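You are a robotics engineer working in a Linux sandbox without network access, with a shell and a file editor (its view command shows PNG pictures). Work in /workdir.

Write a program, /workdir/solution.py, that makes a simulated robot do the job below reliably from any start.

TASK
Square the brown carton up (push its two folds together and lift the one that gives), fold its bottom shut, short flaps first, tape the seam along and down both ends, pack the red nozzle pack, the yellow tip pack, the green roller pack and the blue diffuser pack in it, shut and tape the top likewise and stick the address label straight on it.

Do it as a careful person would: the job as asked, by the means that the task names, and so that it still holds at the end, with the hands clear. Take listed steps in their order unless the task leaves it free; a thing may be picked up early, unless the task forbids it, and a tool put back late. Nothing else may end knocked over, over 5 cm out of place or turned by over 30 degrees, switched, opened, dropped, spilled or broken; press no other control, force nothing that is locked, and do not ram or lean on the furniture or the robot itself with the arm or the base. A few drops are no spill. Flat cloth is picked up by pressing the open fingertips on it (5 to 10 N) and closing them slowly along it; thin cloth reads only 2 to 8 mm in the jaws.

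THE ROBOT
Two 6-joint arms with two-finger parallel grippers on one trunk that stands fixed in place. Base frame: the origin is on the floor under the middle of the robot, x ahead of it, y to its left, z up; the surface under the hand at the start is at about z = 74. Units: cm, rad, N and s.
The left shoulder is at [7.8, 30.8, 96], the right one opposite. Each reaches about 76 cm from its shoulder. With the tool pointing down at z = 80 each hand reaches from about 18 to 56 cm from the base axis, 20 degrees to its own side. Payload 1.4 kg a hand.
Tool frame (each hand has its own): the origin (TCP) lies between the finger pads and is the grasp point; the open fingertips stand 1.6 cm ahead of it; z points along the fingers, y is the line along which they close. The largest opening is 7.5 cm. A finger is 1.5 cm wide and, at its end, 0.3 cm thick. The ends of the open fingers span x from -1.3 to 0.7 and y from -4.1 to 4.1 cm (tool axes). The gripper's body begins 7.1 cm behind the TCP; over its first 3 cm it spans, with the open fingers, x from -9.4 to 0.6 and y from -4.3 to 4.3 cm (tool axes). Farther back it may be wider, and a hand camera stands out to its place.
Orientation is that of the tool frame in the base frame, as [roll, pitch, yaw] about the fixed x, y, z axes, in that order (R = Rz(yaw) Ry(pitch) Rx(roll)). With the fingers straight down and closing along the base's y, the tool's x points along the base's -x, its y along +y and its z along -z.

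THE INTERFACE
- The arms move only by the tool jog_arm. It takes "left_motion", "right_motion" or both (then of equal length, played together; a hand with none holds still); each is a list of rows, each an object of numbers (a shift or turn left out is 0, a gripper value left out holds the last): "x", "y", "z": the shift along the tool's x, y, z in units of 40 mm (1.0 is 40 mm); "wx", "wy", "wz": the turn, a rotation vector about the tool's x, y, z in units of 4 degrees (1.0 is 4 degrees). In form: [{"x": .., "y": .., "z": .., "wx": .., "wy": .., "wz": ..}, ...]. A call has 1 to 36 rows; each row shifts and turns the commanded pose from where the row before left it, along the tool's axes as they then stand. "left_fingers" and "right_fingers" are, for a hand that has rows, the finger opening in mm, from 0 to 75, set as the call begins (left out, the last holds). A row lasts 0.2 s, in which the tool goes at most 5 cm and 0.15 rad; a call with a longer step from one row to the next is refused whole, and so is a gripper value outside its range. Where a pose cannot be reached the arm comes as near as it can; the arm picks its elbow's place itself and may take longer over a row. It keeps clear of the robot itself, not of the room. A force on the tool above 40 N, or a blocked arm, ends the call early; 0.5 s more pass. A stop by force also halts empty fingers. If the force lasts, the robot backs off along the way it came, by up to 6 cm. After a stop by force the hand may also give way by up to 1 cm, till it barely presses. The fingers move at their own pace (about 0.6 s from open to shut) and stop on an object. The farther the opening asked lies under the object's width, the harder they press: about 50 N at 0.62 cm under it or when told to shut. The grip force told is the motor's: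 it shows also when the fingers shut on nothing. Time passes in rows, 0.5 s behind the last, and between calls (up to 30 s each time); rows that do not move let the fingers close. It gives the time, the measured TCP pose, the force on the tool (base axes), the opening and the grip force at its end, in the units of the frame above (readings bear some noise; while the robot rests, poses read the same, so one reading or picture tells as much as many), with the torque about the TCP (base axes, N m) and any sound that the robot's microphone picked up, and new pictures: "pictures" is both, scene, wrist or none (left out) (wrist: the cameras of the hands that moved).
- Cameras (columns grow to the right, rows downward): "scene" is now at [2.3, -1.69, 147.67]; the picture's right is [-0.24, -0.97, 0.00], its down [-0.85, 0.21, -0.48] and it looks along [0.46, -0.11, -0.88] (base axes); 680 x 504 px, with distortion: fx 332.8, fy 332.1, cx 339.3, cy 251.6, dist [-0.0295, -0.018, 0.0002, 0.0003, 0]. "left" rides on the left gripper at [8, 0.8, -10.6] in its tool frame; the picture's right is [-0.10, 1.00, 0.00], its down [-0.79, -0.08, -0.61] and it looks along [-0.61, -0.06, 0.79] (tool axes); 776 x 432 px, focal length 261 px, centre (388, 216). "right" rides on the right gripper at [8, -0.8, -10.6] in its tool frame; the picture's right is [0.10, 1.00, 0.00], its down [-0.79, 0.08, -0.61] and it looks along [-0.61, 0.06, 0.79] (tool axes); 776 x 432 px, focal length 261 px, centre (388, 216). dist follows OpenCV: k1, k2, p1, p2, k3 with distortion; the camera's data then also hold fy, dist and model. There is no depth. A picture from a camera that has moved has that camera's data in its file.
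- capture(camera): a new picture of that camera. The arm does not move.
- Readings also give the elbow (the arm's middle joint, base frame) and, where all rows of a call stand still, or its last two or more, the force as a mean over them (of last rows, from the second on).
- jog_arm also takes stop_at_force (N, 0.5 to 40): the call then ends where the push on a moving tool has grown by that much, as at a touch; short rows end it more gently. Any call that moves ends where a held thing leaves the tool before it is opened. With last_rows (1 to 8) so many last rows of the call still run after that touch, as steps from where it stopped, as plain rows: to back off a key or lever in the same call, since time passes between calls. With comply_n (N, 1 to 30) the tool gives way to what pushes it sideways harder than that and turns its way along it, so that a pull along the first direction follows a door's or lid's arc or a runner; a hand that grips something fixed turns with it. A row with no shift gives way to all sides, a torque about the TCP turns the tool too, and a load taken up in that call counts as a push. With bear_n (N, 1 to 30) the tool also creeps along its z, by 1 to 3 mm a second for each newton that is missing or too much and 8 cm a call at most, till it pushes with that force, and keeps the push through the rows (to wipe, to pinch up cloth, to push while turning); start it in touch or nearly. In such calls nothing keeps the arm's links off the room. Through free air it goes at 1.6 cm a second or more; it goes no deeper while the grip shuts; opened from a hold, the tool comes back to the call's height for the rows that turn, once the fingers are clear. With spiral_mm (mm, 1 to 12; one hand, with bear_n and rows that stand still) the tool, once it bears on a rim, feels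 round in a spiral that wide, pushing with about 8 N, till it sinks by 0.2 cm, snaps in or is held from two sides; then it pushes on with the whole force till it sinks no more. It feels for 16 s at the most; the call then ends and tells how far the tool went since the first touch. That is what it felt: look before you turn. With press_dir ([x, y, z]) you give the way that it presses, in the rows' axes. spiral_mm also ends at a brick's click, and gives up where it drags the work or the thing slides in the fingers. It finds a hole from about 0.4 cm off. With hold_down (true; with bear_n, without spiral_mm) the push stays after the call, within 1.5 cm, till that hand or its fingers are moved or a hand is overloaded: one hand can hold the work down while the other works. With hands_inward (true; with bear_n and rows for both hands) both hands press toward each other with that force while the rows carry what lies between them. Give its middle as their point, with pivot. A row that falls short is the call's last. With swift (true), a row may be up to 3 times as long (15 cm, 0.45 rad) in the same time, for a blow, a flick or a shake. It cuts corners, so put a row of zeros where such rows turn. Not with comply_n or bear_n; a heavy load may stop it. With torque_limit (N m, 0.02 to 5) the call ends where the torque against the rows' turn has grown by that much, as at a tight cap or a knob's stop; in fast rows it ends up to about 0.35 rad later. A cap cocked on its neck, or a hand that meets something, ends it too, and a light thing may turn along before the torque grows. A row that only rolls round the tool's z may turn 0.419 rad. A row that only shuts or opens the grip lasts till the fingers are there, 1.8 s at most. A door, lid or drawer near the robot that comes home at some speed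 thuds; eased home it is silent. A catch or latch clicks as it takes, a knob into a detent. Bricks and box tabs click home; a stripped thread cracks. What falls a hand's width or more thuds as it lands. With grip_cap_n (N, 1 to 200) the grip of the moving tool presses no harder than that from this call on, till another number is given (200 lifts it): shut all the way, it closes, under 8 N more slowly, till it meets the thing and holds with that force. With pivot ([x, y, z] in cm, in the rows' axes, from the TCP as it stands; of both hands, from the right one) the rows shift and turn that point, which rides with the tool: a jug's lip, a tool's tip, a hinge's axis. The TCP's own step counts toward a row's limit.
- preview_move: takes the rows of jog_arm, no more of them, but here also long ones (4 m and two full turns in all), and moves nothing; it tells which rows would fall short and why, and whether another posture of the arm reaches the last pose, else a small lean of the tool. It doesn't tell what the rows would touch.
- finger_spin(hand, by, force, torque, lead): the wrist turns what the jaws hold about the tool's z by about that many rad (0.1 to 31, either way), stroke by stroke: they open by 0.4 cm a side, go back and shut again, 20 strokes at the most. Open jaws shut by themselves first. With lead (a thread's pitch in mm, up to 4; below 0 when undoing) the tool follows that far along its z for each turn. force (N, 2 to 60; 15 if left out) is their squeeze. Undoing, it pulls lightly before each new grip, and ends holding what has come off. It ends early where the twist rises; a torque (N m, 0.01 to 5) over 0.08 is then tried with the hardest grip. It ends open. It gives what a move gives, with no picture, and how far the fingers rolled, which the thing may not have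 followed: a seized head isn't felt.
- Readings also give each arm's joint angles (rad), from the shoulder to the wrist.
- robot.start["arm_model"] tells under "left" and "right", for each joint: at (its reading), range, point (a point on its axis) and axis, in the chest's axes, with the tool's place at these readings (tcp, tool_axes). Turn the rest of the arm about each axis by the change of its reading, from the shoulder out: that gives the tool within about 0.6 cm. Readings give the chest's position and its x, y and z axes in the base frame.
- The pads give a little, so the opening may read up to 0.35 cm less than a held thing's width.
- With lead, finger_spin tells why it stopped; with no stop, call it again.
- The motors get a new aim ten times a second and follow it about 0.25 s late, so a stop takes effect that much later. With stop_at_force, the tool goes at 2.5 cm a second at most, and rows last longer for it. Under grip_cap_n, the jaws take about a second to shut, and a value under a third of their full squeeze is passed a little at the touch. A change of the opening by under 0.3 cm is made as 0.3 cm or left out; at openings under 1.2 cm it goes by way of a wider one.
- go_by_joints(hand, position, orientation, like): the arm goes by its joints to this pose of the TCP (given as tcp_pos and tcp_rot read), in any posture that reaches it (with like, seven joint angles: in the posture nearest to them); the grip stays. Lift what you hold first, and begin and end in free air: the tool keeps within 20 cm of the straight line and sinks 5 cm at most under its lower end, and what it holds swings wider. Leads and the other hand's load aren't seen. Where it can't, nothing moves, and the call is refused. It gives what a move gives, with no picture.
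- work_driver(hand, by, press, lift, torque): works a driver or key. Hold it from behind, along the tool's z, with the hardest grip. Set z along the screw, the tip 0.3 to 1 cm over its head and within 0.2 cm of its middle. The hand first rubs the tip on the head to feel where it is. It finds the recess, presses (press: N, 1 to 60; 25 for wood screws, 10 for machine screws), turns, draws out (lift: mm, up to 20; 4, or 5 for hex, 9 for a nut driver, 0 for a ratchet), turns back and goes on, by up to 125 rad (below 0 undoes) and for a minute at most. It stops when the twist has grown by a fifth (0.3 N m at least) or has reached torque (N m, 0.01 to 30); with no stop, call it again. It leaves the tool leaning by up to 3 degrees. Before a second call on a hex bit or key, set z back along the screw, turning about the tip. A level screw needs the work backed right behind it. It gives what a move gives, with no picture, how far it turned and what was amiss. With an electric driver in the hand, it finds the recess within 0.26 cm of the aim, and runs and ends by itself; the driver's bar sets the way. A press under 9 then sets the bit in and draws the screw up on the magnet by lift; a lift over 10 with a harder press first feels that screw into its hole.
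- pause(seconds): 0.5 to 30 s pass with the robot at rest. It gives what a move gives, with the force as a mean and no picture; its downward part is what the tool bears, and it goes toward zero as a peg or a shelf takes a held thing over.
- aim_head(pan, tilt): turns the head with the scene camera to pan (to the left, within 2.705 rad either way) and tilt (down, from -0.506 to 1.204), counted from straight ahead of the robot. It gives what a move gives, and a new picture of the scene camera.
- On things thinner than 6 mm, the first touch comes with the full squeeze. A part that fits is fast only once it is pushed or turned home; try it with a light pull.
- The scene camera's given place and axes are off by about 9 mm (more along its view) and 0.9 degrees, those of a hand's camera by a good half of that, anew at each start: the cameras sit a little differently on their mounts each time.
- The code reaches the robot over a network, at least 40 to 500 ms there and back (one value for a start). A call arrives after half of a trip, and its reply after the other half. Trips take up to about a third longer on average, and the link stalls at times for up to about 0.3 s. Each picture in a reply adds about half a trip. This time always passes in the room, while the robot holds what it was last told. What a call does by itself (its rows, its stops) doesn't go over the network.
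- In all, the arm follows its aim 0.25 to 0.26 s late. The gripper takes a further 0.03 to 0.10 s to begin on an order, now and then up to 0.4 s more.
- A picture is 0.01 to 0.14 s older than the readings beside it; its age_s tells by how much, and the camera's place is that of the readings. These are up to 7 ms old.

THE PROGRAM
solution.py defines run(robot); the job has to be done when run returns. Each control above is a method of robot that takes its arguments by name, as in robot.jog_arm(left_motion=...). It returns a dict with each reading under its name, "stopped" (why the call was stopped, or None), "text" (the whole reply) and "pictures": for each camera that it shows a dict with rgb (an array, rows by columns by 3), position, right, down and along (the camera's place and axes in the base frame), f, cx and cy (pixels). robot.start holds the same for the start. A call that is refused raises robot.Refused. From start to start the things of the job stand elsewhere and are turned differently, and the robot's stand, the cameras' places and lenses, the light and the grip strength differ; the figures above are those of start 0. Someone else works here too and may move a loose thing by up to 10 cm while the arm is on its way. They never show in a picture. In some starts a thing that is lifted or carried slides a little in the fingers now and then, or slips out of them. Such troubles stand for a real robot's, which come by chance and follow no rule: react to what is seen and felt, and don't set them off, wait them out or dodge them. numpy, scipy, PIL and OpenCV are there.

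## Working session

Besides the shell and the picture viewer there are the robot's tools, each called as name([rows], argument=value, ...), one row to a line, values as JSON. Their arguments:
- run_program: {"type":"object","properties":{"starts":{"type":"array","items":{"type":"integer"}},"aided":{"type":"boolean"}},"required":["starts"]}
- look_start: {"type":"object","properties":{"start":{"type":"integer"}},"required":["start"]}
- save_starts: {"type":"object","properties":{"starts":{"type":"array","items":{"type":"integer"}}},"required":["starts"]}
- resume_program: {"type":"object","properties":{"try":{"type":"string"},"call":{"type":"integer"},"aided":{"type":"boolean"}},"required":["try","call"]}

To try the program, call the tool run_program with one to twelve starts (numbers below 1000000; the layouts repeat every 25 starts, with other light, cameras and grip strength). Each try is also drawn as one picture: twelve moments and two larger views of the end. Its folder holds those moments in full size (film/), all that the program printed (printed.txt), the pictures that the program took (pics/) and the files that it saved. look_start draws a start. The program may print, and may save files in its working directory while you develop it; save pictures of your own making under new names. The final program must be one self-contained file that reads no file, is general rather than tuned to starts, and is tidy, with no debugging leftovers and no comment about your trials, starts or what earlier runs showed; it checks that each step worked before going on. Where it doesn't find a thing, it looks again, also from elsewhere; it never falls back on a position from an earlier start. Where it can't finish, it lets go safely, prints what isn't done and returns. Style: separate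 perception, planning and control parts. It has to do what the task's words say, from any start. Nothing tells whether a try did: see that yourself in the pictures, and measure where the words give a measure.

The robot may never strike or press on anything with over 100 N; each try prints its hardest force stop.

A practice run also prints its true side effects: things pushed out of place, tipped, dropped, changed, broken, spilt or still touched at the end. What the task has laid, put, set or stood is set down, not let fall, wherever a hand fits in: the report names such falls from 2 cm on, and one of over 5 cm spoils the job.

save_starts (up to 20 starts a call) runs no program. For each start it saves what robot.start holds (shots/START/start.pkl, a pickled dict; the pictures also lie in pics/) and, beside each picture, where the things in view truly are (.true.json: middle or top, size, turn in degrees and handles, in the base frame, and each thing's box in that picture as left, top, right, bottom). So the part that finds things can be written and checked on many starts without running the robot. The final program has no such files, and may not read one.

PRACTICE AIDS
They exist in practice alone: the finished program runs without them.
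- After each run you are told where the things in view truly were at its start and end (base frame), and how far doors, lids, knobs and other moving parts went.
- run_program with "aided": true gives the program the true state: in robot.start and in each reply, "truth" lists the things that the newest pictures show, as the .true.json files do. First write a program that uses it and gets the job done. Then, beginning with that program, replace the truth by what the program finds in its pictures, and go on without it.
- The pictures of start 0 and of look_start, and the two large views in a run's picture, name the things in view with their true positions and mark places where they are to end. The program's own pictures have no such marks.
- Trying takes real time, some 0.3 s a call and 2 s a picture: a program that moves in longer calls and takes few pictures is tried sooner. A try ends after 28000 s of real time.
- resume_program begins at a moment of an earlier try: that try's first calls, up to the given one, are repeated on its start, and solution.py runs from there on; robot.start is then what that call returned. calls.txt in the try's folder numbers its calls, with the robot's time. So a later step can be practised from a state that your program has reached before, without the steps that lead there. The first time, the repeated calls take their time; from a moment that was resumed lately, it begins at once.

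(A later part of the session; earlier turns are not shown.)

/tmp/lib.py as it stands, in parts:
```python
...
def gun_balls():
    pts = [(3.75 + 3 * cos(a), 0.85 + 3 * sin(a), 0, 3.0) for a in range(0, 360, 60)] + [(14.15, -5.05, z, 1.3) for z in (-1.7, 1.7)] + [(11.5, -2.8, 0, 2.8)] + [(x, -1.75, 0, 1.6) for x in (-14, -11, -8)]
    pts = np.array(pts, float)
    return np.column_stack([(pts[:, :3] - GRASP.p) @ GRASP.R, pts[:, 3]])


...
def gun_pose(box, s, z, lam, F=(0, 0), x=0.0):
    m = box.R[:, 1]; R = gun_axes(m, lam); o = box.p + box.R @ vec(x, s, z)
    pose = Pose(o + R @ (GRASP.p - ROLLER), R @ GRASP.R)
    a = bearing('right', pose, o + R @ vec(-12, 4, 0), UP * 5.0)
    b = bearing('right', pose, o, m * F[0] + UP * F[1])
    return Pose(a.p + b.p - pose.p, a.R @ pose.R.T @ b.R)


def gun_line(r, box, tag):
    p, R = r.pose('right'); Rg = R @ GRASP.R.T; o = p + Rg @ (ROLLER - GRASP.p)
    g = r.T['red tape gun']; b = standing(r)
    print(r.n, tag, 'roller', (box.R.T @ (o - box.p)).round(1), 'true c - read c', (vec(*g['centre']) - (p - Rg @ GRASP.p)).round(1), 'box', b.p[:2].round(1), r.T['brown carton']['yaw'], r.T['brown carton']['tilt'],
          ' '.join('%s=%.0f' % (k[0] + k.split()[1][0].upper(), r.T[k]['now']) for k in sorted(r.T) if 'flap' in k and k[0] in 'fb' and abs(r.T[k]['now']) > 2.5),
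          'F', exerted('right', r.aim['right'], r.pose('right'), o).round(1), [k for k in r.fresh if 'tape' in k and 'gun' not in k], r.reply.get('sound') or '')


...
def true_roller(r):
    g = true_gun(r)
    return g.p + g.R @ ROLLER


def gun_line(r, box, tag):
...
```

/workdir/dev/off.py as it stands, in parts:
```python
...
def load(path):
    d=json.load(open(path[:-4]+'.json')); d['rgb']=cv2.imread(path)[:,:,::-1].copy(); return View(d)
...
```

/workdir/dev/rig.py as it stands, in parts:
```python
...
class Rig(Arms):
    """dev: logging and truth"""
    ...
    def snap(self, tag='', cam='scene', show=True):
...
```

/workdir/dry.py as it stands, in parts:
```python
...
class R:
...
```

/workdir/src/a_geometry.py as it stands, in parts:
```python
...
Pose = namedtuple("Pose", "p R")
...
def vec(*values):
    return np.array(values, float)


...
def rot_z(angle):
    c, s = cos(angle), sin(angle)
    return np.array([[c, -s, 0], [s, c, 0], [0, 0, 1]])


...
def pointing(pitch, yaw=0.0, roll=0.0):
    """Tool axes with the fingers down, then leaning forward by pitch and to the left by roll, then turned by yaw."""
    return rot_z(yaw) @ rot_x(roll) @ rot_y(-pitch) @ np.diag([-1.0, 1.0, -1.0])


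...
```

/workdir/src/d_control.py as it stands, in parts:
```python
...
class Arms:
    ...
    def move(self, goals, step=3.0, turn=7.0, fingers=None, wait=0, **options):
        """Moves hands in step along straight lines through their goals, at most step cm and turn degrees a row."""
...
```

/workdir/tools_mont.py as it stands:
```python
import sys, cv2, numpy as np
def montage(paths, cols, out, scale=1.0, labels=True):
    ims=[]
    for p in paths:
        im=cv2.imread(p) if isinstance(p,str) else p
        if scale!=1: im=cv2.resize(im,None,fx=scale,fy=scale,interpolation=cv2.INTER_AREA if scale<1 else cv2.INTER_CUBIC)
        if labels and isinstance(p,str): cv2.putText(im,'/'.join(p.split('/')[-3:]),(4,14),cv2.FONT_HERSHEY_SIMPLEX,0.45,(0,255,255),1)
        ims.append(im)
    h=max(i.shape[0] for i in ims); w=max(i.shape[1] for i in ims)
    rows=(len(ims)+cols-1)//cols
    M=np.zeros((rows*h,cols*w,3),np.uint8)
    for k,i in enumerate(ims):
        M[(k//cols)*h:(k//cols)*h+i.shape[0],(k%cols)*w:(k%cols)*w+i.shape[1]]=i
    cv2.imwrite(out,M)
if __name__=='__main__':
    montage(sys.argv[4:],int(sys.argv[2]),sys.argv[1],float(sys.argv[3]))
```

```bash
cd /workdir; cat src/a_geometry.py src/c_planning.py src/d_control.py
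```

```text
import math
from collections import namedtuple

import cv2
import numpy as np
from scipy import optimize
from scipy.spatial.transform import Rotation

# =====================================================================================================================
# Geometry: frames, the arms' kinematics and the sizes of the things. Lengths are in cm, angles in degrees unless said.
# =====================================================================================================================

AHEAD, LEFT, UP = np.eye(3)
TABLE = 74.0
SIDES = ("left", "right")
INWARD = {"left": -1.0, "right": 1.0}

Pose = namedtuple("Pose", "p R")
Block = namedtuple("Block", "centre R half")


def vec(*values):
    return np.array(values, float)


def norm(v):
    return float(np.linalg.norm(v))


def unit(v):
    return np.asarray(v, float) / norm(v)


def sin(angle):
    return math.sin(math.radians(angle))


def cos(angle):
    return math.cos(math.radians(angle))


def wrap(angle, period=360.0):
    return (angle + period / 2) % period - period / 2


def rot_x(angle):
    c, s = cos(angle), sin(angle)
    return np.array([[1, 0, 0], [0, c, -s], [0, s, c]])


def rot_y(angle):
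    c, s = cos(angle), sin(angle)
    return np.array([[c, 0, s], [0, 1, 0], [-s, 0, c]])


def rot_z(angle):
    c, s = cos(angle), sin(angle)
    return np.array([[c, -s, 0], [s, c, 0], [0, 0, 1]])


def turn_of(R):
    """The rotation vector (rad) of a rotation matrix."""
    return cv2.Rodrigues(np.asarray(R, float))[0].ravel()


def turned_by(w):
    """The rotation matrix of a rotation vector (rad)."""
    return cv2.Rodrigues(np.asarray(w, float))[0]


def angle_between(Ra, Rb):
    return math.degrees(math.acos(np.clip((np.trace(Ra.T @ Rb) - 1) / 2, -1, 1)))


def pointing(pitch, yaw=0.0, roll=0.0):
    """Tool axes with the fingers down, then leaning forward by pitch and to the left by roll, then turned by yaw."""
    return rot_z(yaw) @ rot_x(roll) @ rot_y(-pitch) @ np.diag([-1.0, 1.0, -1.0])


def tool_axes(z, x):
    """Tool axes with the fingers along z and the camera's side towards x."""
    z = unit(z)
    x = unit(x - z * np.dot(x, z))
    return np.column_stack([x, np.cross(z, x), z])


TIP = vec(0.0, 0.0, 1.6)


def placing(point, R, offset=TIP):
    """The tool pose that puts a point of the hand (offset, in tool axes) on a point of the room."""
    return Pose(point - R @ offset, R)


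def shifted(pose, shift):
    return Pose(pose.p + shift, pose.R)


def between(a, b, t):
    return Pose(a.p + (b.p - a.p) * t, a.R @ turned_by(turn_of(a.R.T @ b.R) * t))


# An arm's links, its joints' limits (rad) and their stiffness (N m / rad).
SHOULDER = {side: vec(6.01, -30.0 * INWARD[side], 96.02) for side in SIDES}
SHOULDER_OUT, UPPER_ARM, FOREARM, FOREARM_BEND, WRIST_LINK, HAND_LINK, HAND_CRANK = 2.0, 26.4, 25.225, 0.24, 7.39, 16.64, 4.4
JOINT_LOW = vec(-2.583, -1.536, 0.035, -1.536, 0.035, -2.059)
JOINT_HIGH = vec(3.019, 2.059, 3.054, 1.536, 3.107, 2.059)
JOINT_STIFFNESS = vec(80, 80, 80, 10, 10, 10)
CAMERA_HEAD = vec(8.3, 0.8, -11.2)
STAND_FRONT, STAND_TOP = 16.0, 85.5


def solve_joints(side, pose):
    """The joint angles for a tool pose, and by how much (rad) the tightest joint stays within its limits."""
    m = INWARD[side]
    wrist = pose.p - HAND_LINK * pose.R[:, 2] - HAND_CRANK * pose.R[:, 0] - SHOULDER[side]
    pan = math.atan2(wrist[1], wrist[0])
    local = rot_z(-math.degrees(pan)) @ pose.R
    bend = math.asin(min(1.0, max(-1.0, -local[1, 2])))
    pitch = (math.atan2(local[0, 2], local[2, 2]) + 1.0) % (2 * math.pi) - 1.0
    roll = math.atan2(local[1, 0], local[1, 1])
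    out = math.hypot(wrist[0], wrist[1]) - SHOULDER_OUT - WRIST_LINK * math.sin(pitch)
    high = wrist[2] - WRIST_LINK * math.cos(pitch)
    span = math.hypot(out, high)
    elbow = math.acos(min(1.0, max(-1.0, (span ** 2 - UPPER_ARM ** 2 - FOREARM ** 2) / (2 * UPPER_ARM * FOREARM))))
    lift = math.atan2(out, high) - math.atan2(FOREARM * math.sin(elbow), UPPER_ARM + FOREARM * math.cos(elbow))
    q = vec(m * pan, lift, elbow + FOREARM_BEND, pitch - lift - elbow - FOREARM_BEND, math.pi / 2 + m * bend, m * roll)
    return q, min((q - JOINT_LOW).min(), (JOINT_HIGH - q).min(), (UPPER_ARM + FOREARM - span) / 12.0)


def arm_chain(side, q):
    """For joint angles: the places and axes of the six joints, and the tool pose."""
    m = INWARD[side]
    plane = rot_z(math.degrees(m * q[0]))
    pitch = q[1] + q[2] + q[3]
    places = [SHOULDER[side], SHOULDER[side] + SHOULDER_OUT * plane[:, 0]]
    for length, angle in ((UPPER_ARM, q[1]), (FOREARM, q[1] + q[2] - FOREARM_BEND), (WRIST_LINK, pitch)):
        places.append(places[-1] + length * (math.sin(angle) * plane[:, 0] + math.cos(angle) * UP))
    wrist = plane @ rot_y(math.degrees(pitch))
    R = wrist @ rot_x(math.degrees(m * (q[4] - math.pi / 2))) @ rot_z(math.degrees(m * q[5]))
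    axes = [m * UP, plane[:, 1], plane[:, 1], plane[:, 1], m * wrist[:, 0], m * R[:, 2]]
    tool = Pose(places[4] + HAND_LINK * R[:, 2] + HAND_CRANK * R[:, 0], R)
    return np.array(places + [places[4]]), np.array(axes), tool


def reach_margin(side, *poses):
    """How well the arm reaches all these poses, with its camera clear of the stand and the table; below zero it cannot."""
    least = np.inf
    for pose in poses:
        x, _, z = pose.p + pose.R @ (CAMERA_HEAD * vec(1, -INWARD[side], 1))
        room = min(math.hypot(max(x - STAND_FRONT, 0), max(z - STAND_TOP, 0)) - 3.0, z - TABLE - 3.5)
        least = min(least, solve_joints(side, pose)[1], room / 12.0)
    return least


def within_reach(side, pose):
    """The pose itself, or the one that the arm comes to with its joints held just within their limits."""
    q, margin = solve_joints(side, pose)
    if margin > 0.01:
        return pose
    q[2] = max(q[2], FOREARM_BEND + 0.12)
    return arm_chain(side, np.clip(q, JOINT_LOW + 0.012, JOINT_HIGH - 0.012))[2]


def bearing(side, pose, point, force):
    """The command under which the soft arm stands at a pose while the hand exerts a force (N) at a point."""
    q = solve_joints(side, pose)[0]
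    places, axes, _ = arm_chain(side, q)
    torques = np.einsum("ij,ij->i", np.cross((point - places) / 100.0, force), axes)
    tool, moved = arm_chain(side, q)[2], arm_chain(side, q + torques / JOINT_STIFFNESS)[2]
    return Pose(pose.p + moved.p - tool.p, moved.R @ tool.R.T @ pose.R)


def exerted(side, aim, pose, point):
    """The force (N) that a hand exerts at a point, told by how far its joints have given way; the wrist rubs least."""
    q = solve_joints(side, pose)[0]
    places, axes, _ = arm_chain(side, q)
    weights = vec(1, 1, 1, 8, 8, 8)
    levers = np.cross(axes, (point - places) / 100.0) * weights[:, None]
    return np.linalg.lstsq(levers, (solve_joints(side, aim)[0] - q) * JOINT_STIFFNESS * weights, rcond=None)[0]


# =====================================================================================================================
# Planning: what the hands would hit, and ways and holds that keep clear of it.
# =====================================================================================================================

def hand_balls(side, opening):
    """Balls (x, y, z, radius in tool axes) that cover the fingers, the gripper's body and the hand camera."""
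    balls = []
    for back in np.linspace(0.0, 8.7, 7):
        for x in np.linspace(0.6, -0.7 - back, 2 + int(back / 2)):
            for y in (opening / 2, opening / 2 + min(0.3 + 0.25 * back, 2.2)):
                balls += [(x, y, 1.6 - back, 0.0), (x, -y, 1.6 - back, 0.0)]
    balls += [(x, y, -8.6, 1.5) for x in (-8.0, -5.6, -3.2, -0.8) for y in (-3.0, 0.0, 3.0)]
    balls += [(-HAND_CRANK, 0.0, z, 3.3) for z in (-11.5, -14.0, -16.6)]
    y = -0.8 * INWARD[side]
    return np.array(balls + [(2.0, y, -11.5, 1.0), (4.5, y, -11.5, 1.0), (8.3, y, -11.2, 2.0)])


def arm_balls(side, pose, hand):
    """Balls (x, y, z, radius in the room) that cover a hand at a pose and its arm up to the elbow."""
    places, axes, _ = arm_chain(side, solve_joints(side, pose)[0])
    elbow, wrist, bend = places[2:5]
    links = [np.r_[wrist + (elbow - wrist) * t, 4.0] for t in (0.0, 0.25, 0.5, 0.75, 1.0)]
    links += [np.r_[point - 5.5 * INWARD[side] * axes[4], 3.5] for point in (bend, (bend + wrist) / 2)]
    return np.vstack([np.column_stack([pose.p + hand[:, :3] @ pose.R.T, hand[:, 3]]), links])


def block(centre, yaw, size):
    return Block(np.asarray(centre, float), rot_z(yaw), np.asarray(size, float) / 2)


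def clearance(balls, blocks):
    """The least distance between balls and blocks; below zero they overlap."""
    least = np.inf
    for centre, R, half in blocks:
        beyond = np.abs((balls[:, :3] - centre) @ R) - half
        distance = np.linalg.norm(np.maximum(beyond, 0), axis=1) + np.minimum(beyond.max(axis=1), 0)
        least = min(least, (distance - balls[:, 3]).min())
    return least


def ball_clearance(a, b):
    a, b = a[a[:, 3] > 0], b[::2]
    return (np.linalg.norm(a[:, None, :3] - b[None, :, :3], axis=2) - a[:, None, 3] - b[None, :, 3]).min()


TABLE_BLOCK = block((70.0, 0.0, TABLE - 10.0), 0.0, (110.0, 200.0, 20.0))
ROBOT_BLOCKS = [block((0.0, 0.0, STAND_TOP - 20.0), 0.0, (2 * STAND_FRONT + 1.0, 95.0, 41.0)),
                block((-2.5, 0.0, 120.0), 0.0, (12.0, 12.0, 70.0))]


def joint_line(a, b):
    count = int(np.abs((b - a) * (12, 12, 8, 8, 8, 8)).max()) + 1
    return [a + (b - a) * (k + 1) / count for k in range(count)]


def plan_travel(side, start, goal, hand, blocks, other_arm, keep=3.0):
    """Tool poses from start to goal that keep clear of the blocks and the other arm, or None."""
    blocks = blocks + [TABLE_BLOCK] + ROBOT_BLOCKS

    def room(pose):
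        balls = arm_balls(side, pose, hand)
        return min(clearance(balls, blocks), ball_clearance(balls, other_arm) - 1.0)

    ends = [(pose, room(pose)) for pose in (start, goal)]

    def free(a, b):
        for q in joint_line(a, b):
            pose = arm_chain(side, q)[2]
            need = min([keep] + [at - 0.2 + 0.2 * norm(pose.p - end.p) for end, at in ends])
            if room(pose) < need:
                return False
        return True

    random = np.random.default_rng(0)
    first, last = (np.clip(solve_joints(side, pose)[0], JOINT_LOW, JOINT_HIGH) for pose in (start, goal))
    trees = [[first]], [[last]]
    way = [first, last] if free(first, last) else None
    for attempt in range(600):
        if way:
            break
        grown, facing = trees[attempt % 2], trees[1 - attempt % 2]
        branch = grown[random.integers(len(grown))]
        pose = arm_chain(side, branch[-1])[2]
        step = (5 * UP - 4 * pose.R[:, 2]) * random.uniform(0, 2) + random.normal(0, 4, 3)
        q, margin = solve_joints(side, Pose(pose.p + step, turned_by(random.normal(0, 0.2, 3)) @ pose.R))
        if margin < 0.05 or not free(branch[-1], q):
            continue
        grown.append(branch + [q])
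        nearest = min(facing, key=lambda b: norm(b[-1] - q))
        if free(q, nearest[-1]):
            way = (grown[-1] + nearest[::-1])[::1 - 2 * (attempt % 2)]
    if not way:
        return None
    joints, at = [], 0
    while at < len(way) - 1:
        far = next(k for k in range(len(way) - 1, at, -1) if k == at + 1 or free(way[at], way[k]))
        joints += joint_line(way[at], way[far])
        at = far
    return [arm_chain(side, q)[2] for q in joints[:-1]] + [goal]


# =====================================================================================================================
# Control: moving the soft arms.
# =====================================================================================================================

class Trouble(Exception):
    """A step did not work."""


class Arms:
    """Keeps the commanded pose of both hands and turns tool poses into the robot's rows."""

    def __init__(self, robot):
        self.robot = robot
        self.reply = robot.start
        self.aim = {side: self.pose(side) for side in SIDES}
        self.load = {side: np.zeros((0, 4)) for side in SIDES}

    def pose(self, side):
        turn = Rotation.from_euler("xyz", self.reply[side + "_tcp_rot"]).as_matrix()
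        return Pose(np.array(self.reply[side + "_tcp_pos"], float), turn)

    def point(self, side, offset=TIP):
        p, R = self.pose(side)
        return p + R @ offset

    def opening(self, side):
        return float(self.reply[side + "_finger_gap"])

    def force(self, side):
        return np.array(self.reply[side + "_contact_force"], float)

    def hand(self, side, opening=None):
        return np.vstack([hand_balls(side, self.opening(side) if opening is None else opening), self.load[side]])

    def balls(self, side):
        return arm_balls(side, self.pose(side), self.hand(side))

    def send(self, paths, fingers, options):
        """One call of the robot. Returns whether it ran to its end."""
        call = dict(options)
        for side, path in paths.items():
            rows = []
            for a, b in zip([self.aim[side]] + path, path):
                step = np.r_[a.R.T @ (b.p - a.p), np.degrees(turn_of(a.R.T @ b.R))] / 4.0
                rows.append(dict(zip(("x", "y", "z", "wx", "wy", "wz"), map(float, step))))
            call[side + "_motion"] = rows
            self.aim[side] = path[-1]
        call.update({side + "_fingers": float(np.clip(10 * value, 0, 75)) for side, value in fingers.items()})
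        self.reply = self.robot.jog_arm(**call)
        whole = not self.reply["stopped"] and "out of reach" not in self.reply["text"]
        if not whole:
            self.aim.update({side: self.pose(side) for side in paths})
        return whole

    def move(self, goals, step=3.0, turn=7.0, fingers=None, wait=0, **options):
        """Moves hands in step along straight lines through their goals, at most step cm and turn degrees a row."""
        goals = {side: goal if isinstance(goal, list) else [goal] for side, goal in goals.items()}
        at = {side: self.aim[side] for side in goals}
        paths = {side: [] for side in goals}
        for k in range(max(map(len, goals.values()))):
            to = {side: within_reach(side, goal[min(k, len(goal) - 1)]) for side, goal in goals.items()}
            count = 1 + int(max(max(norm(to[s].p - at[s].p) / step, angle_between(at[s].R, to[s].R) / turn) for s in to))
            for side in to:
                paths[side] += [between(at[side], to[side], (i + 1) / count) for i in range(count)]
            at = to
        paths = {side: path + path[-1:] * wait for side, path in paths.items()}
        for first in range(0, len(paths[side]), 36):
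            if not self.send({side: path[first:first + 36] for side, path in paths.items()}, fingers or {}, options):
                return False
        return True

    def grip(self, side, opening, **options):
        return self.move({side: self.aim[side]}, fingers={side: opening}, wait=3, **options)

    def settle(self, goals, within=0.25, tries=3):
        """Takes out what the hands lag behind their goals in free air."""
        for _ in range(tries):
            again = {}
            for side, goal in goals.items():
                now, aim = self.pose(side), self.aim[side]
                if norm(goal.p - now.p) > within:
                    again[side] = Pose(aim.p + np.clip(goal.p - now.p, -1, 1), between(now, goal, 0.7).R @ now.R.T @ aim.R)
            if not again:
                break
            self.move(again, step=1.0, turn=3.0)

    def travel(self, side, goal, blocks, opening=None, keep=3.0):
        """Brings a hand to a pose by a way that keeps clear of the blocks and the other arm."""
        hand = self.hand(side, max(self.opening(side), opening or 0.0))
        way = plan_travel(side, self.aim[side], goal, hand, blocks, self.balls(SIDES[side == "left"]), keep)
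        if way is None:
            raise Trouble(f"no free way for the {side} hand")
        if not self.move({side: way}, step=4.8, turn=8.2, fingers=None if opening is None else {side: opening}):
            raise Trouble(f"the {side} hand was stopped on its way")

    def pause(self, seconds):
        self.reply = self.robot.pause(seconds=seconds)
```

```bash
cd /workdir; cat dev/rig.py dev/s_fold.py dev/s_clamp.py; cat sc.py mk.sh
```

```text
np.set_printoptions(precision=2, suppress=True, linewidth=170)
import pickle


class Rig(Arms):
    """dev: logging and truth"""
    def __init__(self, robot):
        super().__init__(robot)
        self.T = {}; self.n = 0; self.log = []; self.tlog = []; self.quiet = True
        self.note(robot.start)

    def send(self, paths, fingers, options):
        ok = super().send(paths, fingers, options)
        self.n += 1
        self.log.append((self.n, {s: tuple(a) for s, a in self.aim.items()}, {k: v for k, v in self.reply.items() if k != 'pictures'}))
        pickle.dump(self.log, open('log.pkl', 'wb'))
        self.note(self.reply)
        if not ok: print('#%d NOT WHOLE' % self.n, self.reply['stopped'], [l for l in self.reply['text'].split('\n') if 'reach' in l])
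        if not self.quiet:
            for s in paths: self.report(s)
        return ok

    def move(self, goals, **k):
        for s, g in goals.items():
            m = [solve_joints(s, p) for p in (g if isinstance(g, list) else [g])]
            i = int(np.argmin([x[1] for x in m]))
            if m[i][1] < 0: print('!! unreachable #%d' % (self.n + 1), s, i, len(m), round(m[i][1], 2), m[i][0])
        return super().move(goals, **k)

    def report(self, s):
        p, R = self.pose(s)
        print('#%d' % self.n, s[0], p.round(1), 'e', (p - self.aim[s].p).round(1), np.degrees(turn_of(R @ self.aim[s].R.T)).round(0), 'F', self.force(s), 'g', self.opening(s), self.reply.get('sound') or '')

    def pause(self, seconds):
        super().pause(seconds); self.n += 1

    def note(self, x):
        if x.get('truth'):
            self.T.update({t['name'].replace('brown carton ', ''): t for t in x['truth']})
            self.tlog.append((self.n, x['truth']))
            pickle.dump(self.tlog, open('truth.pkl', 'wb'))
            self.fresh = [t['name'].replace('brown carton ', '') for t in x['truth']]

    def snap(self, tag='', cam='scene', show=True):
        x = self.robot.capture(camera=cam)
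        self.n += 1
        self.note(x)
        if show and x.get('truth'):
            c = self.T.get('brown carton')
            names = {'left wall': 'th'}
            print('  #%d' % self.n, tag, c and (c['centre'], c['yaw'], c['tilt']), ' '.join('%s=%.0f' % (names.get(k) or k[0] + k.split()[1][0].upper(), self.T[k]['now']) for k in sorted(self.fresh) if 'now' in self.T[k] and (k == 'left wall' or ('flap' in k and abs(self.T[k]['now']) > 1))))
        return x

    def by(self, side, *d):
        return shifted(self.aim[side], vec(*d))

    def blocks(self):
        out = [block(t['centre'], t['yaw'], t['size']) for k, t in self.T.items() if 'pack' in k or 'gun' in k]
        if 'address label' in self.T:
            t = self.T['address label']; out.append(block(vec(*t['centre'][:2], 77.75) + rot_z(t['yaw']) @ vec(0, 1.4, 0), t['yaw'], (12, 14.5, 7.5)))
        return out


def seq(items):
    return {s: [i[s] for i in items] for s in items[0]}


def flaps_line(r, tag):
    c = r.T['brown carton']; i = r.T['left wall']; j = r.T['right wall']
    print(r.n, tag, ((vec(*i['centre']) + j['centre']) / 2).round(1), c['yaw'], c['tilt'], 'th', i['now'], ' '.join('%s=%.0f' % (k[0] + k.split()[1][0].upper(), r.T[k]['now']) for k in sorted(r.T) if 'flap' in k and abs(r.T[k]['now']) > 2.5),
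          *[x for s in SIDES for x in (r.point(s).round(1), exerted(s, r.aim[s], r.pose(s), r.point(s)).round(1))])


def standing(r):
    i = r.T['left wall']; j = r.T['right wall']
    p = (vec(*i['centre']) + j['centre']) / 2; d = vec(*i['centre']) - j['centre']
    return Pose(vec(p[0], p[1], TABLE), rot_z(wrap(math.degrees(math.atan2(d[1], d[0])) - 90, 180)))


def best_lean(side, box, points, pitch=40, yaw=90):
    options = [(min(reach_margin(side, *[placing(p, box.R @ pointing(a, INWARD[side] * b)) for p in points]), 0.1) - 0.001 * (abs(a - pitch) + abs(b - yaw)), a, b)
               for a in range(pitch - 10, pitch + 26, 5) for b in range(yaw - 60, yaw + 1, 10)]
    m, a, b = max(options); print(side, 'lean', round(m, 3), a, b)
    return box.R @ pointing(a, INWARD[side] * b)


def fold_short(r, top, holds=(3,), over=145):
    box = standing(r); W = lambda x, y, z: box.p + box.R @ vec(x, y, z)
    def tip(s, a, rad=6.0): return W(0, -INWARD[s] * (11.15 - rad * sin(a) + 0.9 * cos(a)), top + rad * cos(a) + 0.4 * sin(a))
    def axes(s, a): return box.R @ pointing(np.interp(a, (60, 130), (40, 24)), INWARD[s] * 90)
    at = lambda a: {s: placing(tip(s, a), axes(s, a)) for s in SIDES}
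    def pushing(a):
        F = 3.5 * min(a / 50, 1)
        return {s: bearing(s, at(a)[s], tip(s, a), box.R @ vec(0, INWARD[s] * cos(a), -sin(a)) * F) for s in SIDES}
    for s in SIDES:
        r.travel(s, at(-30)[s], r.blocks() + [Block(W(0, 0, (top + 7.8) / 2), box.R, vec(7.85, 11.35, (top + 7.8) / 2))], 0.0)
    r.settle(at(-30))
    for h in holds:
        r.move(seq([pushing(a) for a in (0, 20, 40, 60, 80, 100, 120, over)]), step=1.2); r.snap(show=False); flaps_line(r, 'in')
        r.settle(at(over)); flaps_line(r, 'settled'); print(tip('left', over), tip('right', over))
        r.pause(h)
        r.move(seq([at(a) for a in (120, 100, 80, 60, 30)]), step=1.2); r.snap(show=False); flaps_line(r, 'rest %s' % h)
    r.move(at(-30))


def solid_of(r, top, high=7.5):
    box = standing(r)
    return r.blocks() + [Block(box.p + UP * (top + high) / 2, box.R, vec(7.85, 11.35, (top + high) / 2))]


def fold_one(r, top, s, F=8.0, hold=6):
    o = SIDES[s == 'left']
    box = standing(r); W = lambda x, y, z: box.p + box.R @ vec(x, y, z)
    D = lambda x, y, z: box.R @ vec(x, y, z)
    m = INWARD[s]
    def tip(a):
        rad = np.interp(a, (45, 90), (5.6, 5.0))
        return W(m * (7.7 - rad * sin(a) + 0.5 * cos(a)), 0.5 * m, top + rad * cos(a) + 0.3 * sin(a))
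    R = box.R @ pointing(45, m * 55)
    def pushing(a, f):
        d = np.interp(a, (0, 15, 75, 90), (10, 12, 68, 90))
        return bearing(s, placing(tip(a), R), tip(a), D(-m * cos(d), 0, -sin(d)) * f)
    wall = W(-8.2, -1.0, top - 1.5) if o == 'left' else W(8.8, 1.5, top - 2.0)
    Rb = box.R @ (pointing(55, -35) if o == 'left' else pointing(50, 75))
    brace = lambda f: bearing(o, placing(wall, Rb), wall, D(m * f, 0, 0))
    start = {o: shifted(brace(0), D(-2 * m, 0, 0)), s: shifted(pushing(0, 0), D(m * (2.5 + 0.5 * m), 0, 0.5))}
    for h in (s, o): r.travel(h, start[h], solid_of(r, top, 7.5), 0.0)
    r.settle(start)
    for a, f in ((0, 2), (15, 6 - 0.7 * m), (30, 7.2 - 0.7 * m), (45, F), (60, F), (75, F), (90, 10)):
        r.move({o: brace(0.85 * f * cos(a)), s: pushing(a, f)}, step=0.8); r.snap(show=False); flaps_line(r, '%s a%d' % (s, a))
    r.pause(hold)
    r.move({s: [pushing(a, 0) for a in (75, 55, 35)] + [shifted(pushing(30, 0), D(m * 1.5, 0, 1.5))], o: start[o]}, step=1.5); r.snap(show=False); flaps_line(r, 'rest')


def straddle(r, top, s0=3.0, F=20):
    box = standing(r); W = lambda x, y, z: box.p + box.R @ vec(x, y, z)
    R = box.R @ pointing(40, -90)
    at = lambda z, f: bearing('left', placing(W(0, s0, top + z), R), W(0, s0, top + z), -UP * f)
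    r.travel('left', at(6.5, 0), solid_of(r, top, 5), 7.5)
    r.settle({'left': at(6.5, 0)})
    for z, f in ((3, 6), (1.5, 14), (0.3, F)):
        r.move({'left': at(z, f)}, step=0.8); r.snap(show=False); flaps_line(r, 'hold %s' % z)
    r.grip('left', 4.0); r.snap(show=False); flaps_line(r, 'narrow')


GRASP = Pose(vec(-5.8, -1.75, -0.8), pointing(-12, 180))
ROLLER = vec(14.15, -5.05, 0)


def gun_balls():
    pts = [(3.75 + 3 * cos(a), 0.85 + 3 * sin(a), 0, 3.0) for a in range(0, 360, 60)] + [(14.15, -5.05, z, 1.3) for z in (-1.7, 1.7)] + [(11.5, -2.8, 0, 2.8)] + [(x, -1.75, 0, 1.6) for x in (-14, -11, -8)]
    pts = np.array(pts, float)
    return np.column_stack([(pts[:, :3] - GRASP.p) @ GRASP.R, pts[:, 3]])


def fetch_gun(r, top):
    g = r.T['red tape gun']; Rg = rot_z(g['yaw']); P = vec(*g['centre']) + Rg @ GRASP.p
    turn = next(t for t in range(0, 30, 2) if reach_margin('right', *[Pose(P + UP * z, rot_z(t) @ Rg @ GRASP.R) for z in (0, 10)]) > 0.03)
    R = rot_z(turn) @ Rg @ GRASP.R; print('gun', g['centre'], g['yaw'], 'turn', turn)
    r.travel('right', Pose(P + UP * 7, R), solid_of(r, top, 0), 7.5)
    r.settle({'right': Pose(P + UP * 7, R)})
    r.move({'right': r.by('right', 0, 0, -7)}, step=1.5); r.settle({'right': Pose(P, R)})
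    r.grip('right', 0, grip_cap_n=200); r.report('right')
    r.move({'right': r.by('right', 0, 0, 10)}, step=1.5); r.snap(show=False); print(r.T['red tape gun'])
    r.load['right'] = gun_balls()


def gun_axes(m, lam):
    h = np.cross(UP, m); x = -(UP * cos(lam) + m * sin(lam))
    return np.column_stack([x, np.cross(h, x), h])


def gun_pose(box, s, z, lam, F=(0, 0), x=0.0):
    m = box.R[:, 1]; R = gun_axes(m, lam); o = box.p + box.R @ vec(x, s, z)
    pose = Pose(o + R @ (GRASP.p - ROLLER), R @ GRASP.R)
    a = bearing('right', pose, o + R @ vec(-12, 4, 0), UP * 5.0)
    b = bearing('right', pose, o, m * F[0] + UP * F[1])
    return Pose(a.p + b.p - pose.p, a.R @ pose.R.T @ b.R)


def gun_line(r, box, tag):
    p, R = r.pose('right'); Rg = R @ GRASP.R.T; o = p + Rg @ (ROLLER - GRASP.p)
    g = r.T['red tape gun']; b = standing(r)
    print(r.n, tag, 'roller', (box.R.T @ (o - box.p)).round(1), 'true c - read c', (vec(*g['centre']) - (p - Rg @ GRASP.p)).round(1), 'box', b.p[:2].round(1), r.T['brown carton']['yaw'], r.T['brown carton']['tilt'],
          ' '.join('%s=%.0f' % (k[0] + k.split()[1][0].upper(), r.T[k]['now']) for k in sorted(r.T) if 'flap' in k and k[0] in 'fb' and abs(r.T[k]['now']) > 2.5),
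          'F', exerted('right', r.aim['right'], r.pose('right'), o).round(1), [k for k in r.fresh if 'tape' in k and 'gun' not in k], r.reply.get('sound') or '')


def read_roller(r):
    p, R = r.pose('right')
    return p + R @ GRASP.R.T @ (ROLLER - GRASP.p)


def true_gun(r):
    g = r.T['red tape gun']; c = vec(*g['centre']); Rg = r.pose('right').R @ GRASP.R.T
    a, b = unit(Rg @ vec(-9.35, -1.75, 0)), unit(vec(*g['handles'][0]) - c)
    return Pose(c, turned_by(np.cross(a, b)) @ Rg)


def true_roller(r):
    g = true_gun(r)
    return g.p + g.R @ ROLLER


def gun_line(r, box, tag):
    o = read_roller(r); b = standing(r); g = true_gun(r); x = box.R.T @ g.R[:, 0]; z = box.R.T @ g.R[:, 2]
    F = exerted('right', r.aim['right'], r.pose('right'), o)
    w = exerted('right', bearing('right', r.pose('right'), o + g.R @ vec(-12, 4, 0), UP * 5.0), r.pose('right'), o)
    print(r.n, tag, 'true', (box.R.T @ (true_roller(r) - box.p)).round(1), 'off', (box.R.T @ (true_roller(r) - o)).round(1), 'lam %.0f roll %.0f yaw %.0f' % (np.degrees(np.arctan2(-x[1], -x[2])), np.degrees(np.arcsin(z[2])), np.degrees(np.arcsin(-z[1]))), 'box', b.p[:2].round(1), r.T['brown carton']['yaw'], r.T['brown carton']['tilt'],
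          ' '.join('%s=%.0f' % (k[0] + k.split()[1][0].upper(), r.T[k]['now']) for k in sorted(r.T) if 'flap' in k and k[0] in 'fb' and abs(r.T[k]['now']) > 3.5),
          'F', (box.R.T @ (F - w)).round(1), [k for k in r.fresh if 'tape' in k and 'gun' not in k] or '', r.reply.get('sound') or '')


Hold = namedtuple("Hold", "pitch lean camera")


def clamp_axes(side, hold, turn):
    along, inward = rot_y(turn - hold.pitch) @ -UP, INWARD[side] * LEFT
    return tool_axes(along * cos(hold.lean) + inward * sin(hold.lean), (along * sin(hold.lean) - inward * cos(hold.lean)) * hold.camera)


def clamp_corner(hold):
    return vec(-0.7 if hold.camera > 0 else 0.5, 0.0, 1.6)


def clamp1(side, centre, yaw, turn, hold, gap=0.0, force=0.0):
    inward = rot_z(yaw) @ LEFT * INWARD[side]
    point = centre - inward * (11.35 + gap)
    return bearing(side, placing(point, rot_z(yaw) @ clamp_axes(side, hold, turn), clamp_corner(hold)), point, inward * force)


def clamp(centre, yaw, turn, holds, gap=0.0, force=0.0):
    return {s: clamp1(s, centre, yaw, turn, holds[s], gap, force) for s in SIDES}


def plan_holds(path, F, cams=(1, -1)):
    holds = {}
    for s in SIDES:
        best = []
        for cam in cams:
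            for rho in (50, 56, 62):
                for psi in range(-50, 135, 5):
                    h = Hold(psi, rho, cam)
                    poses = [clamp1(s, *k, h, 0, F) for k in path] + [clamp1(s, *k, h, 3) for k in (path[0], path[-1])]
                    best.append((min(reach_margin(s, *poses), 0.15) - 0.0005 * abs(psi - 45 - path[-1][2] / 2) + 0.01 * cam, h))
        holds[s] = max(best)[1]
        print(s, max(best))
    return holds


def shift_box(r, top, x, y, yaw, F=5):
    box = standing(r); C = box.p + UP * (top - 5); y0 = math.degrees(math.atan2(box.R[1, 0], box.R[0, 0]))
    E = vec(x, y, C[2])
    path = [(C + (E - C) * t, y0 + (yaw - y0) * t, 0) for t in np.linspace(0, 1, 5)]
    H = plan_holds(path, F)
    for s in SIDES: r.travel(s, clamp1(s, *path[0], H[s], 3), solid_of(r, top, 5), 7.0)
    r.move(seq([clamp(*path[0], H), clamp(*path[0], H, -0.4, F)]), step=1, turn=3)
    r.move(seq([clamp(*k, H, -0.4, F) for k in path[1:]]), step=1, turn=3)
    r.move(seq([clamp(*path[-1], H), clamp(*path[-1], H, 3)]), step=1, turn=3); r.snap(show=False); flaps_line(r, 'shifted')
#!/usr/bin/env python3
# usage: sc.py run cam cols scale x0,y0,x1,y1 [indices...]
import sys,glob,cv2
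from tools_mont import montage
d=glob.glob('/workdir/runs/%03d_*'%int(sys.argv[1]))[0]
fs=sorted(glob.glob(d+'/pics/*_%s.png'%sys.argv[2])) if sys.argv[2]!='film' else sorted(glob.glob(d+'/film/*.png'))
if len(sys.argv)>6: fs=[fs[int(i)] for i in sys.argv[6:]]
ims=[]
for f in fs:
    im=cv2.imread(f)
    if sys.argv[2] in('left','right'): im=cv2.rotate(im,cv2.ROTATE_180)
    if sys.argv[5]!='-':
        x0,y0,x1,y1=map(int,sys.argv[5].split(',')); im=im[y0:y1,x0:x1]
    k=float(sys.argv[4]); im=cv2.resize(im,None,fx=k,fy=k,interpolation=cv2.INTER_CUBIC if k>1 else cv2.INTER_AREA)
    cv2.putText(im,f.split('/')[-1][:-4],(4,14),cv2.FONT_HERSHEY_SIMPLEX,0.45,(0,255,255),1); ims.append(im)
montage(ims,int(sys.argv[3]),'/workdir/v/m.png')
cd /workdir; cat src/a_geometry.py dev/cam.py src/c_planning.py src/d_control.py dev/rig.py "$@" | sed 's/Rot\.from/Rotation.from/g' > solution.py
```

```bash
cd /workdir; tail -22 runs/054_start5/printed.txt; ls runs/054_start5/pics/*left.png; ./sc.py 54 left 2 0.9 - -3 -2 -1; cp v/m.png v/m1.png; ./sc.py 54 scene 2 2 230,100,530,330 -1 -3 -5 -8
```

```text
18 narrow [ 47.  -11.3  86.6] -65.0 90 th 87.4 bB=90 fB=90 lB=90 rB=90 [45.9 -7.4 91.9] [  0.4  -2.7 -21.9] [ 51.4 -25.9  86.6] [ 0.8  1.  -0.7]
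gun [56.8, -42.5, 76.9] 15.0 turn 22
#23 r [ 51.8 -45.9  75.8] e [ 0.1 -0.7  0.3] [-1. -0. -1.] F [-0.1 -0.8 -0.4] g 2.18 
{'name': 'red tape gun', 'centre': [53.4, -40.0, 84.1], 'size': [30.7, 12.5, 5.8], 'yaw': 40.0, 'tilt': 5, 'foot_top_z': [79.8, 88.5], 'handles': [[47.4, -47.4, 84.8]]}
28 ready true [  0.4 -17.4  12.9] off [-0.1 -1.3 -0.7] lam -6 roll -2 yaw -0 box [ 47.  -11.2] -65.0 90 bB=90 fB=90 F [-0.2 -0.2 -0.5]  
30 -15.0 12.4 (0, 0) true [ -0.1 -16.5  11.9] off [-0.3 -1.3 -0.7] lam -7 roll -1 yaw -0 box [ 47.  -11.2] -65.0 90 bB=90 fB=90 F [ 0.5 -0.1 -0.4]  
32 -14.0 12.4 (0, 0) true [  0.4 -14.2  13. ] off [-0.3 -1.3 -0.7] lam -6 roll -1 yaw 0 box [ 47.  -11.2] -65.0 90 bB=90 fB=90 F [ 1.4  0.3 -1.3]  
34 -12.6 12.4 (5, 0) true [ -0.3 -12.7  12.6] off [-0.1 -2.  -0.8] lam -6 roll -1 yaw -0 box [ 47.1 -11.2] -65.0 90 bB=90 fB=90 F [ 1.7  4.9 -1.5]  
36 -12.6 17.4 (4, 0) true [ -0.4 -12.5  17.1] off [-0.1 -1.7 -0.7] lam -6 roll -1 yaw -0 box [ 47.1 -11.2] -65.0 90 bB=90 fB=90 F [ 1.   3.9 -0.3]  
38 -12.6 17.9 (3.5, 0) true [  0.  -12.1  18.2] off [-0.1 -1.7 -0.8] lam -7 roll -1 yaw 1 box [ 47.1 -11.2] -65.0 90 bB=90 fB=90 F [ 1.5  3.2 -1.8]  
40 -12.6 18.2 (3.5, 0) true [  0.4 -11.8  18.8] off [ 0.  -1.7 -0.7] lam -7 roll -2 yaw 1 box [ 47.1 -11.2] -65.0 90 bB=90 fB=90 F [ 0.2  2.6 -1.2]  
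42 -12.6 18.7 (3.5, 0) true [-0.6 -8.5 19.1] off [-0.  -1.5 -0.9] lam -11 roll -0 yaw 3 box [ 47.1 -11.2] -65.0 90 bB=90 fB=90 F [ 0.3  0.4 -1.1]  
44 -10.0 19.1 (1, -5) true [-0.8 -8.1 19. ] off [-0.  -1.2 -0.6] lam -8 roll -0 yaw 1 box [ 47.1 -11.2] -65.0 90 bB=90 fB=90 F [ 1.9  0.4 -6.3]  
46 -7.0 19.1 (1, -6) true [ 0.  -6.3 19.1] off [ 0.1 -1.5 -0.4] lam -1 roll -1 yaw 0 box [ 47.1 -11.2] -65.0 90 bB=90 fB=90 F [ 0.6  0.7 -6.1]  
48 -4.0 19.1 (1, -6) true [-0.2 -3.2 19.1] off [-0.1 -1.4 -0.3] lam 3 roll -0 yaw 1 box [ 47.1 -11.2] -65.0 90 bB=90 fB=90 F [ 0.4  0.5 -5.8]  
51 left off true [-0.2 -3.2 19.1] off [-0.1 -1.5 -0.3] lam 3 roll -0 yaw 1 box [ 47.1 -11.2] -65.0 90 bB=90 fB=90 F [ 0.5  0.4 -5.9]  
55 0.0 19.1 (1, -6) true [-0.3  0.6 19.1] off [-0.  -1.6  0.1] lam 18 roll -0 yaw 1 box [ 47.1 -11.2] -65.0 90 bB=90 fB=90 F [ 0.2  0.2 -5.5]  
57 4.0 19.1 (1, -6) true [ 0.5  4.7 19. ] off [ 0.3 -1.6  0.4] lam 33 roll -0 yaw 2 box [ 47.1 -11.2] -65.0 90 bB=90 fB=90 F [ 0.5 -0.  -4.8]  
59 8.5 19.1 (1, -5) true [ 1.1  9.8 19.1] off [ 0.3 -1.5  1. ] lam 52 roll -1 yaw 2 box [ 47.1 -11.2] -65.0 90 bB=90 fB=90 F [-0.1  0.4 -2.4]  
[-0.01768521794152167, 1.6619753064862481, 0.06732741502054651] Pose(p=array([ 47.05, -11.25,  74.  ]), R=array([[ 0.91, -0.42,  0.  ],
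       [ 0.42,  0.91,  0.  ],
       [ 0.  ,  0.  ,  1.  ]]))
runs/054_start5/pics/248_left.png
runs/054_start5/pics/251_left.png
runs/054_start5/pics/259_left.png
```

View /workdir/v/m.png

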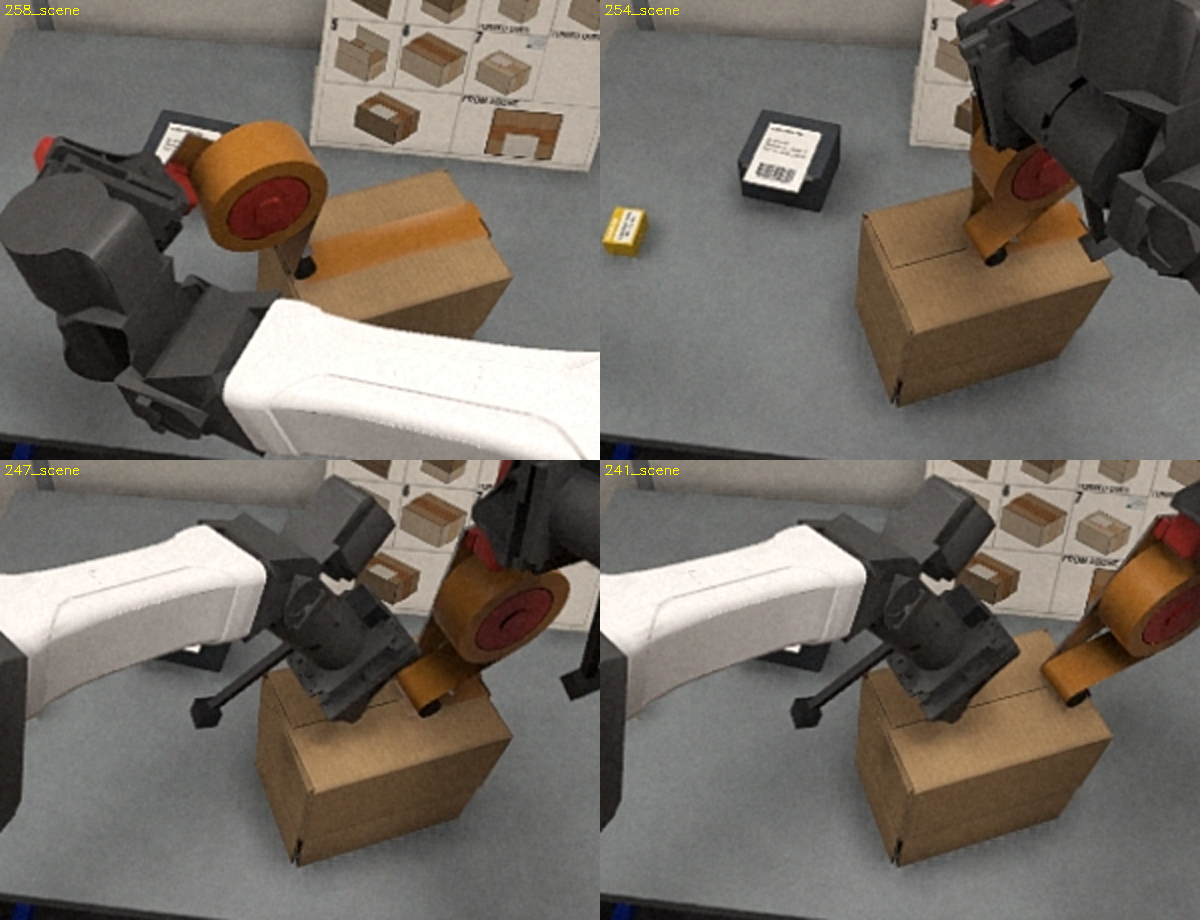

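```bash
cd /workdir; python3 - <<'E'
import cv2,glob
a=cv2.imread('runs/054_start5/pics/258_scene.png')[165:265,400:520]
a=cv2.resize(a,None,fx=5,fy=5,interpolation=cv2.INTER_CUBIC)
b=cv2.imread('runs/054_start5/pics/258_scene.png')[60:190,380:540]
b=cv2.resize(b,None,fx=4,fy=4,interpolation=cv2.INTER_CUBIC)[:500]
import numpy as np
cv2.imwrite('v/m.png',np.hstack([a,b]))
E
ls v; ls runs/054_start5; tail -5 runs/054_start5/calls.txt
```

```text
a.png
b.png
m.png
m1.png
calls.txt
film
film.png
log.pkl
pics
printed.txt
solution.py
truth.pkl
212 391.9 s jog_arm
213 392.1 s capture
214 396.5 s jog_arm
215 396.6 s capture
216 396.7 s capture
```

View /workdir/v/m.png

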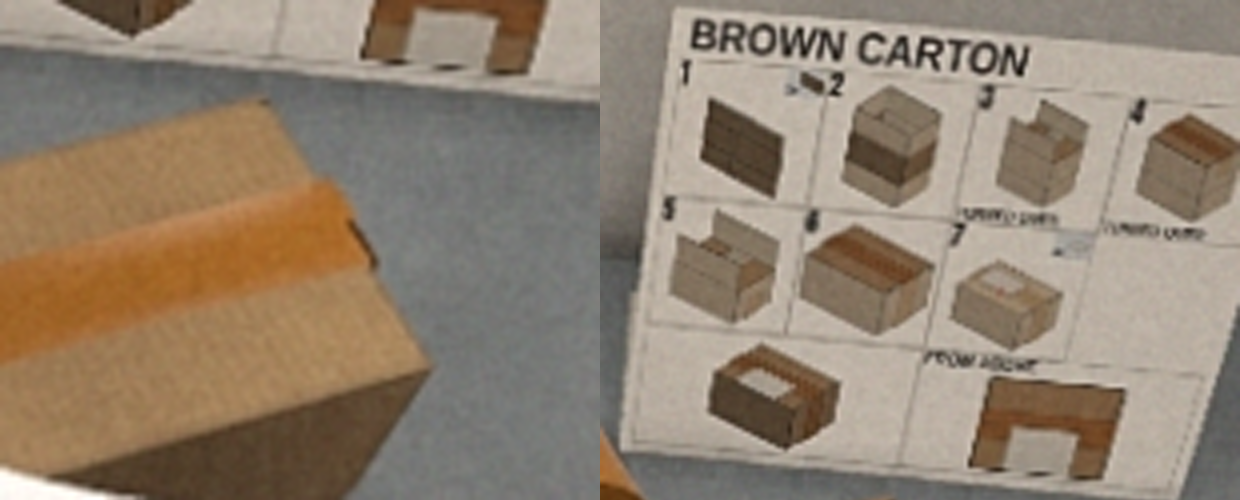

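```bash
cd /workdir; cat > dev/e20.py <<'E'
def run(robot):
    r = Rig(robot)
    r.load['right'] = gun_balls()
    box = Pose(vec(47.05, -11.25, 74), rot_z(25)); top = 17.85
    r.aim['right'] = gun_pose(box, 8.5 + 1.66, 19.05 + 0.07, 50, (1, -5), 0.53)
    r.aim['left'] = Pose(vec(35, 45, 95), pointing(55, -60))
    r.snap()
    fix = vec(-0.3, 1.5, -0.8)
    def go(s, z, lam, F=(0, 0), pic=False, step=0.5, learn=(0, 0, 0)):
        r.move({'right': gun_pose(box, s + fix[1], z + fix[2], lam, F, fix[0])}, step=step, turn=3); r.snap(show=False); gun_line(r, box, '%.1f %.1f %s' % (s, z, F))
        if pic: r.snap(cam='left', show=False)
        if 'dry' not in r.reply: fix[:] += learn * (vec(0, s, z) - box.R.T @ (true_roller(r) - box.p))
    go(9.5, top + 1.2, 58, (0, -4), True)
    go(10.7, top + 1.2, 60, (0, -3))
    go(11.35, top + 1.15, 60, (0, -3))
    go(12.0, top + 0.9, 60, (-1, -2), True)
    go(12.4, top + 0.4, 60, (-1, -1))
    go(12.5, top - 0.5, 60, (-1, 0), True)
    go(12.5, top - 2.5, 60, (-1, 0))
    go(12.5, top - 5, 60, (-1, 0), True)
    go(12.5, top - 6, 55, (-1, 0))
    go(12.5, top - 6, 45, (-1, 0), True)
    go(13.0, top - 6, 35, (-1, 0), True)
    go(13.5, top - 6, 25, (-1, 0), True)
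    go(17, top - 6, 25, (0, 0), True)
    go(20, top, 25, (0, 0), True)
E
cat dev/s_fold.py dev/s_clamp.py > /tmp/lib.py; ./mk.sh /tmp/lib.py dev/e20.py; ./dry.py 5 54 58 2>&1 | grep -E '!!|rror|Trouble'
```

```text
(no output)
```

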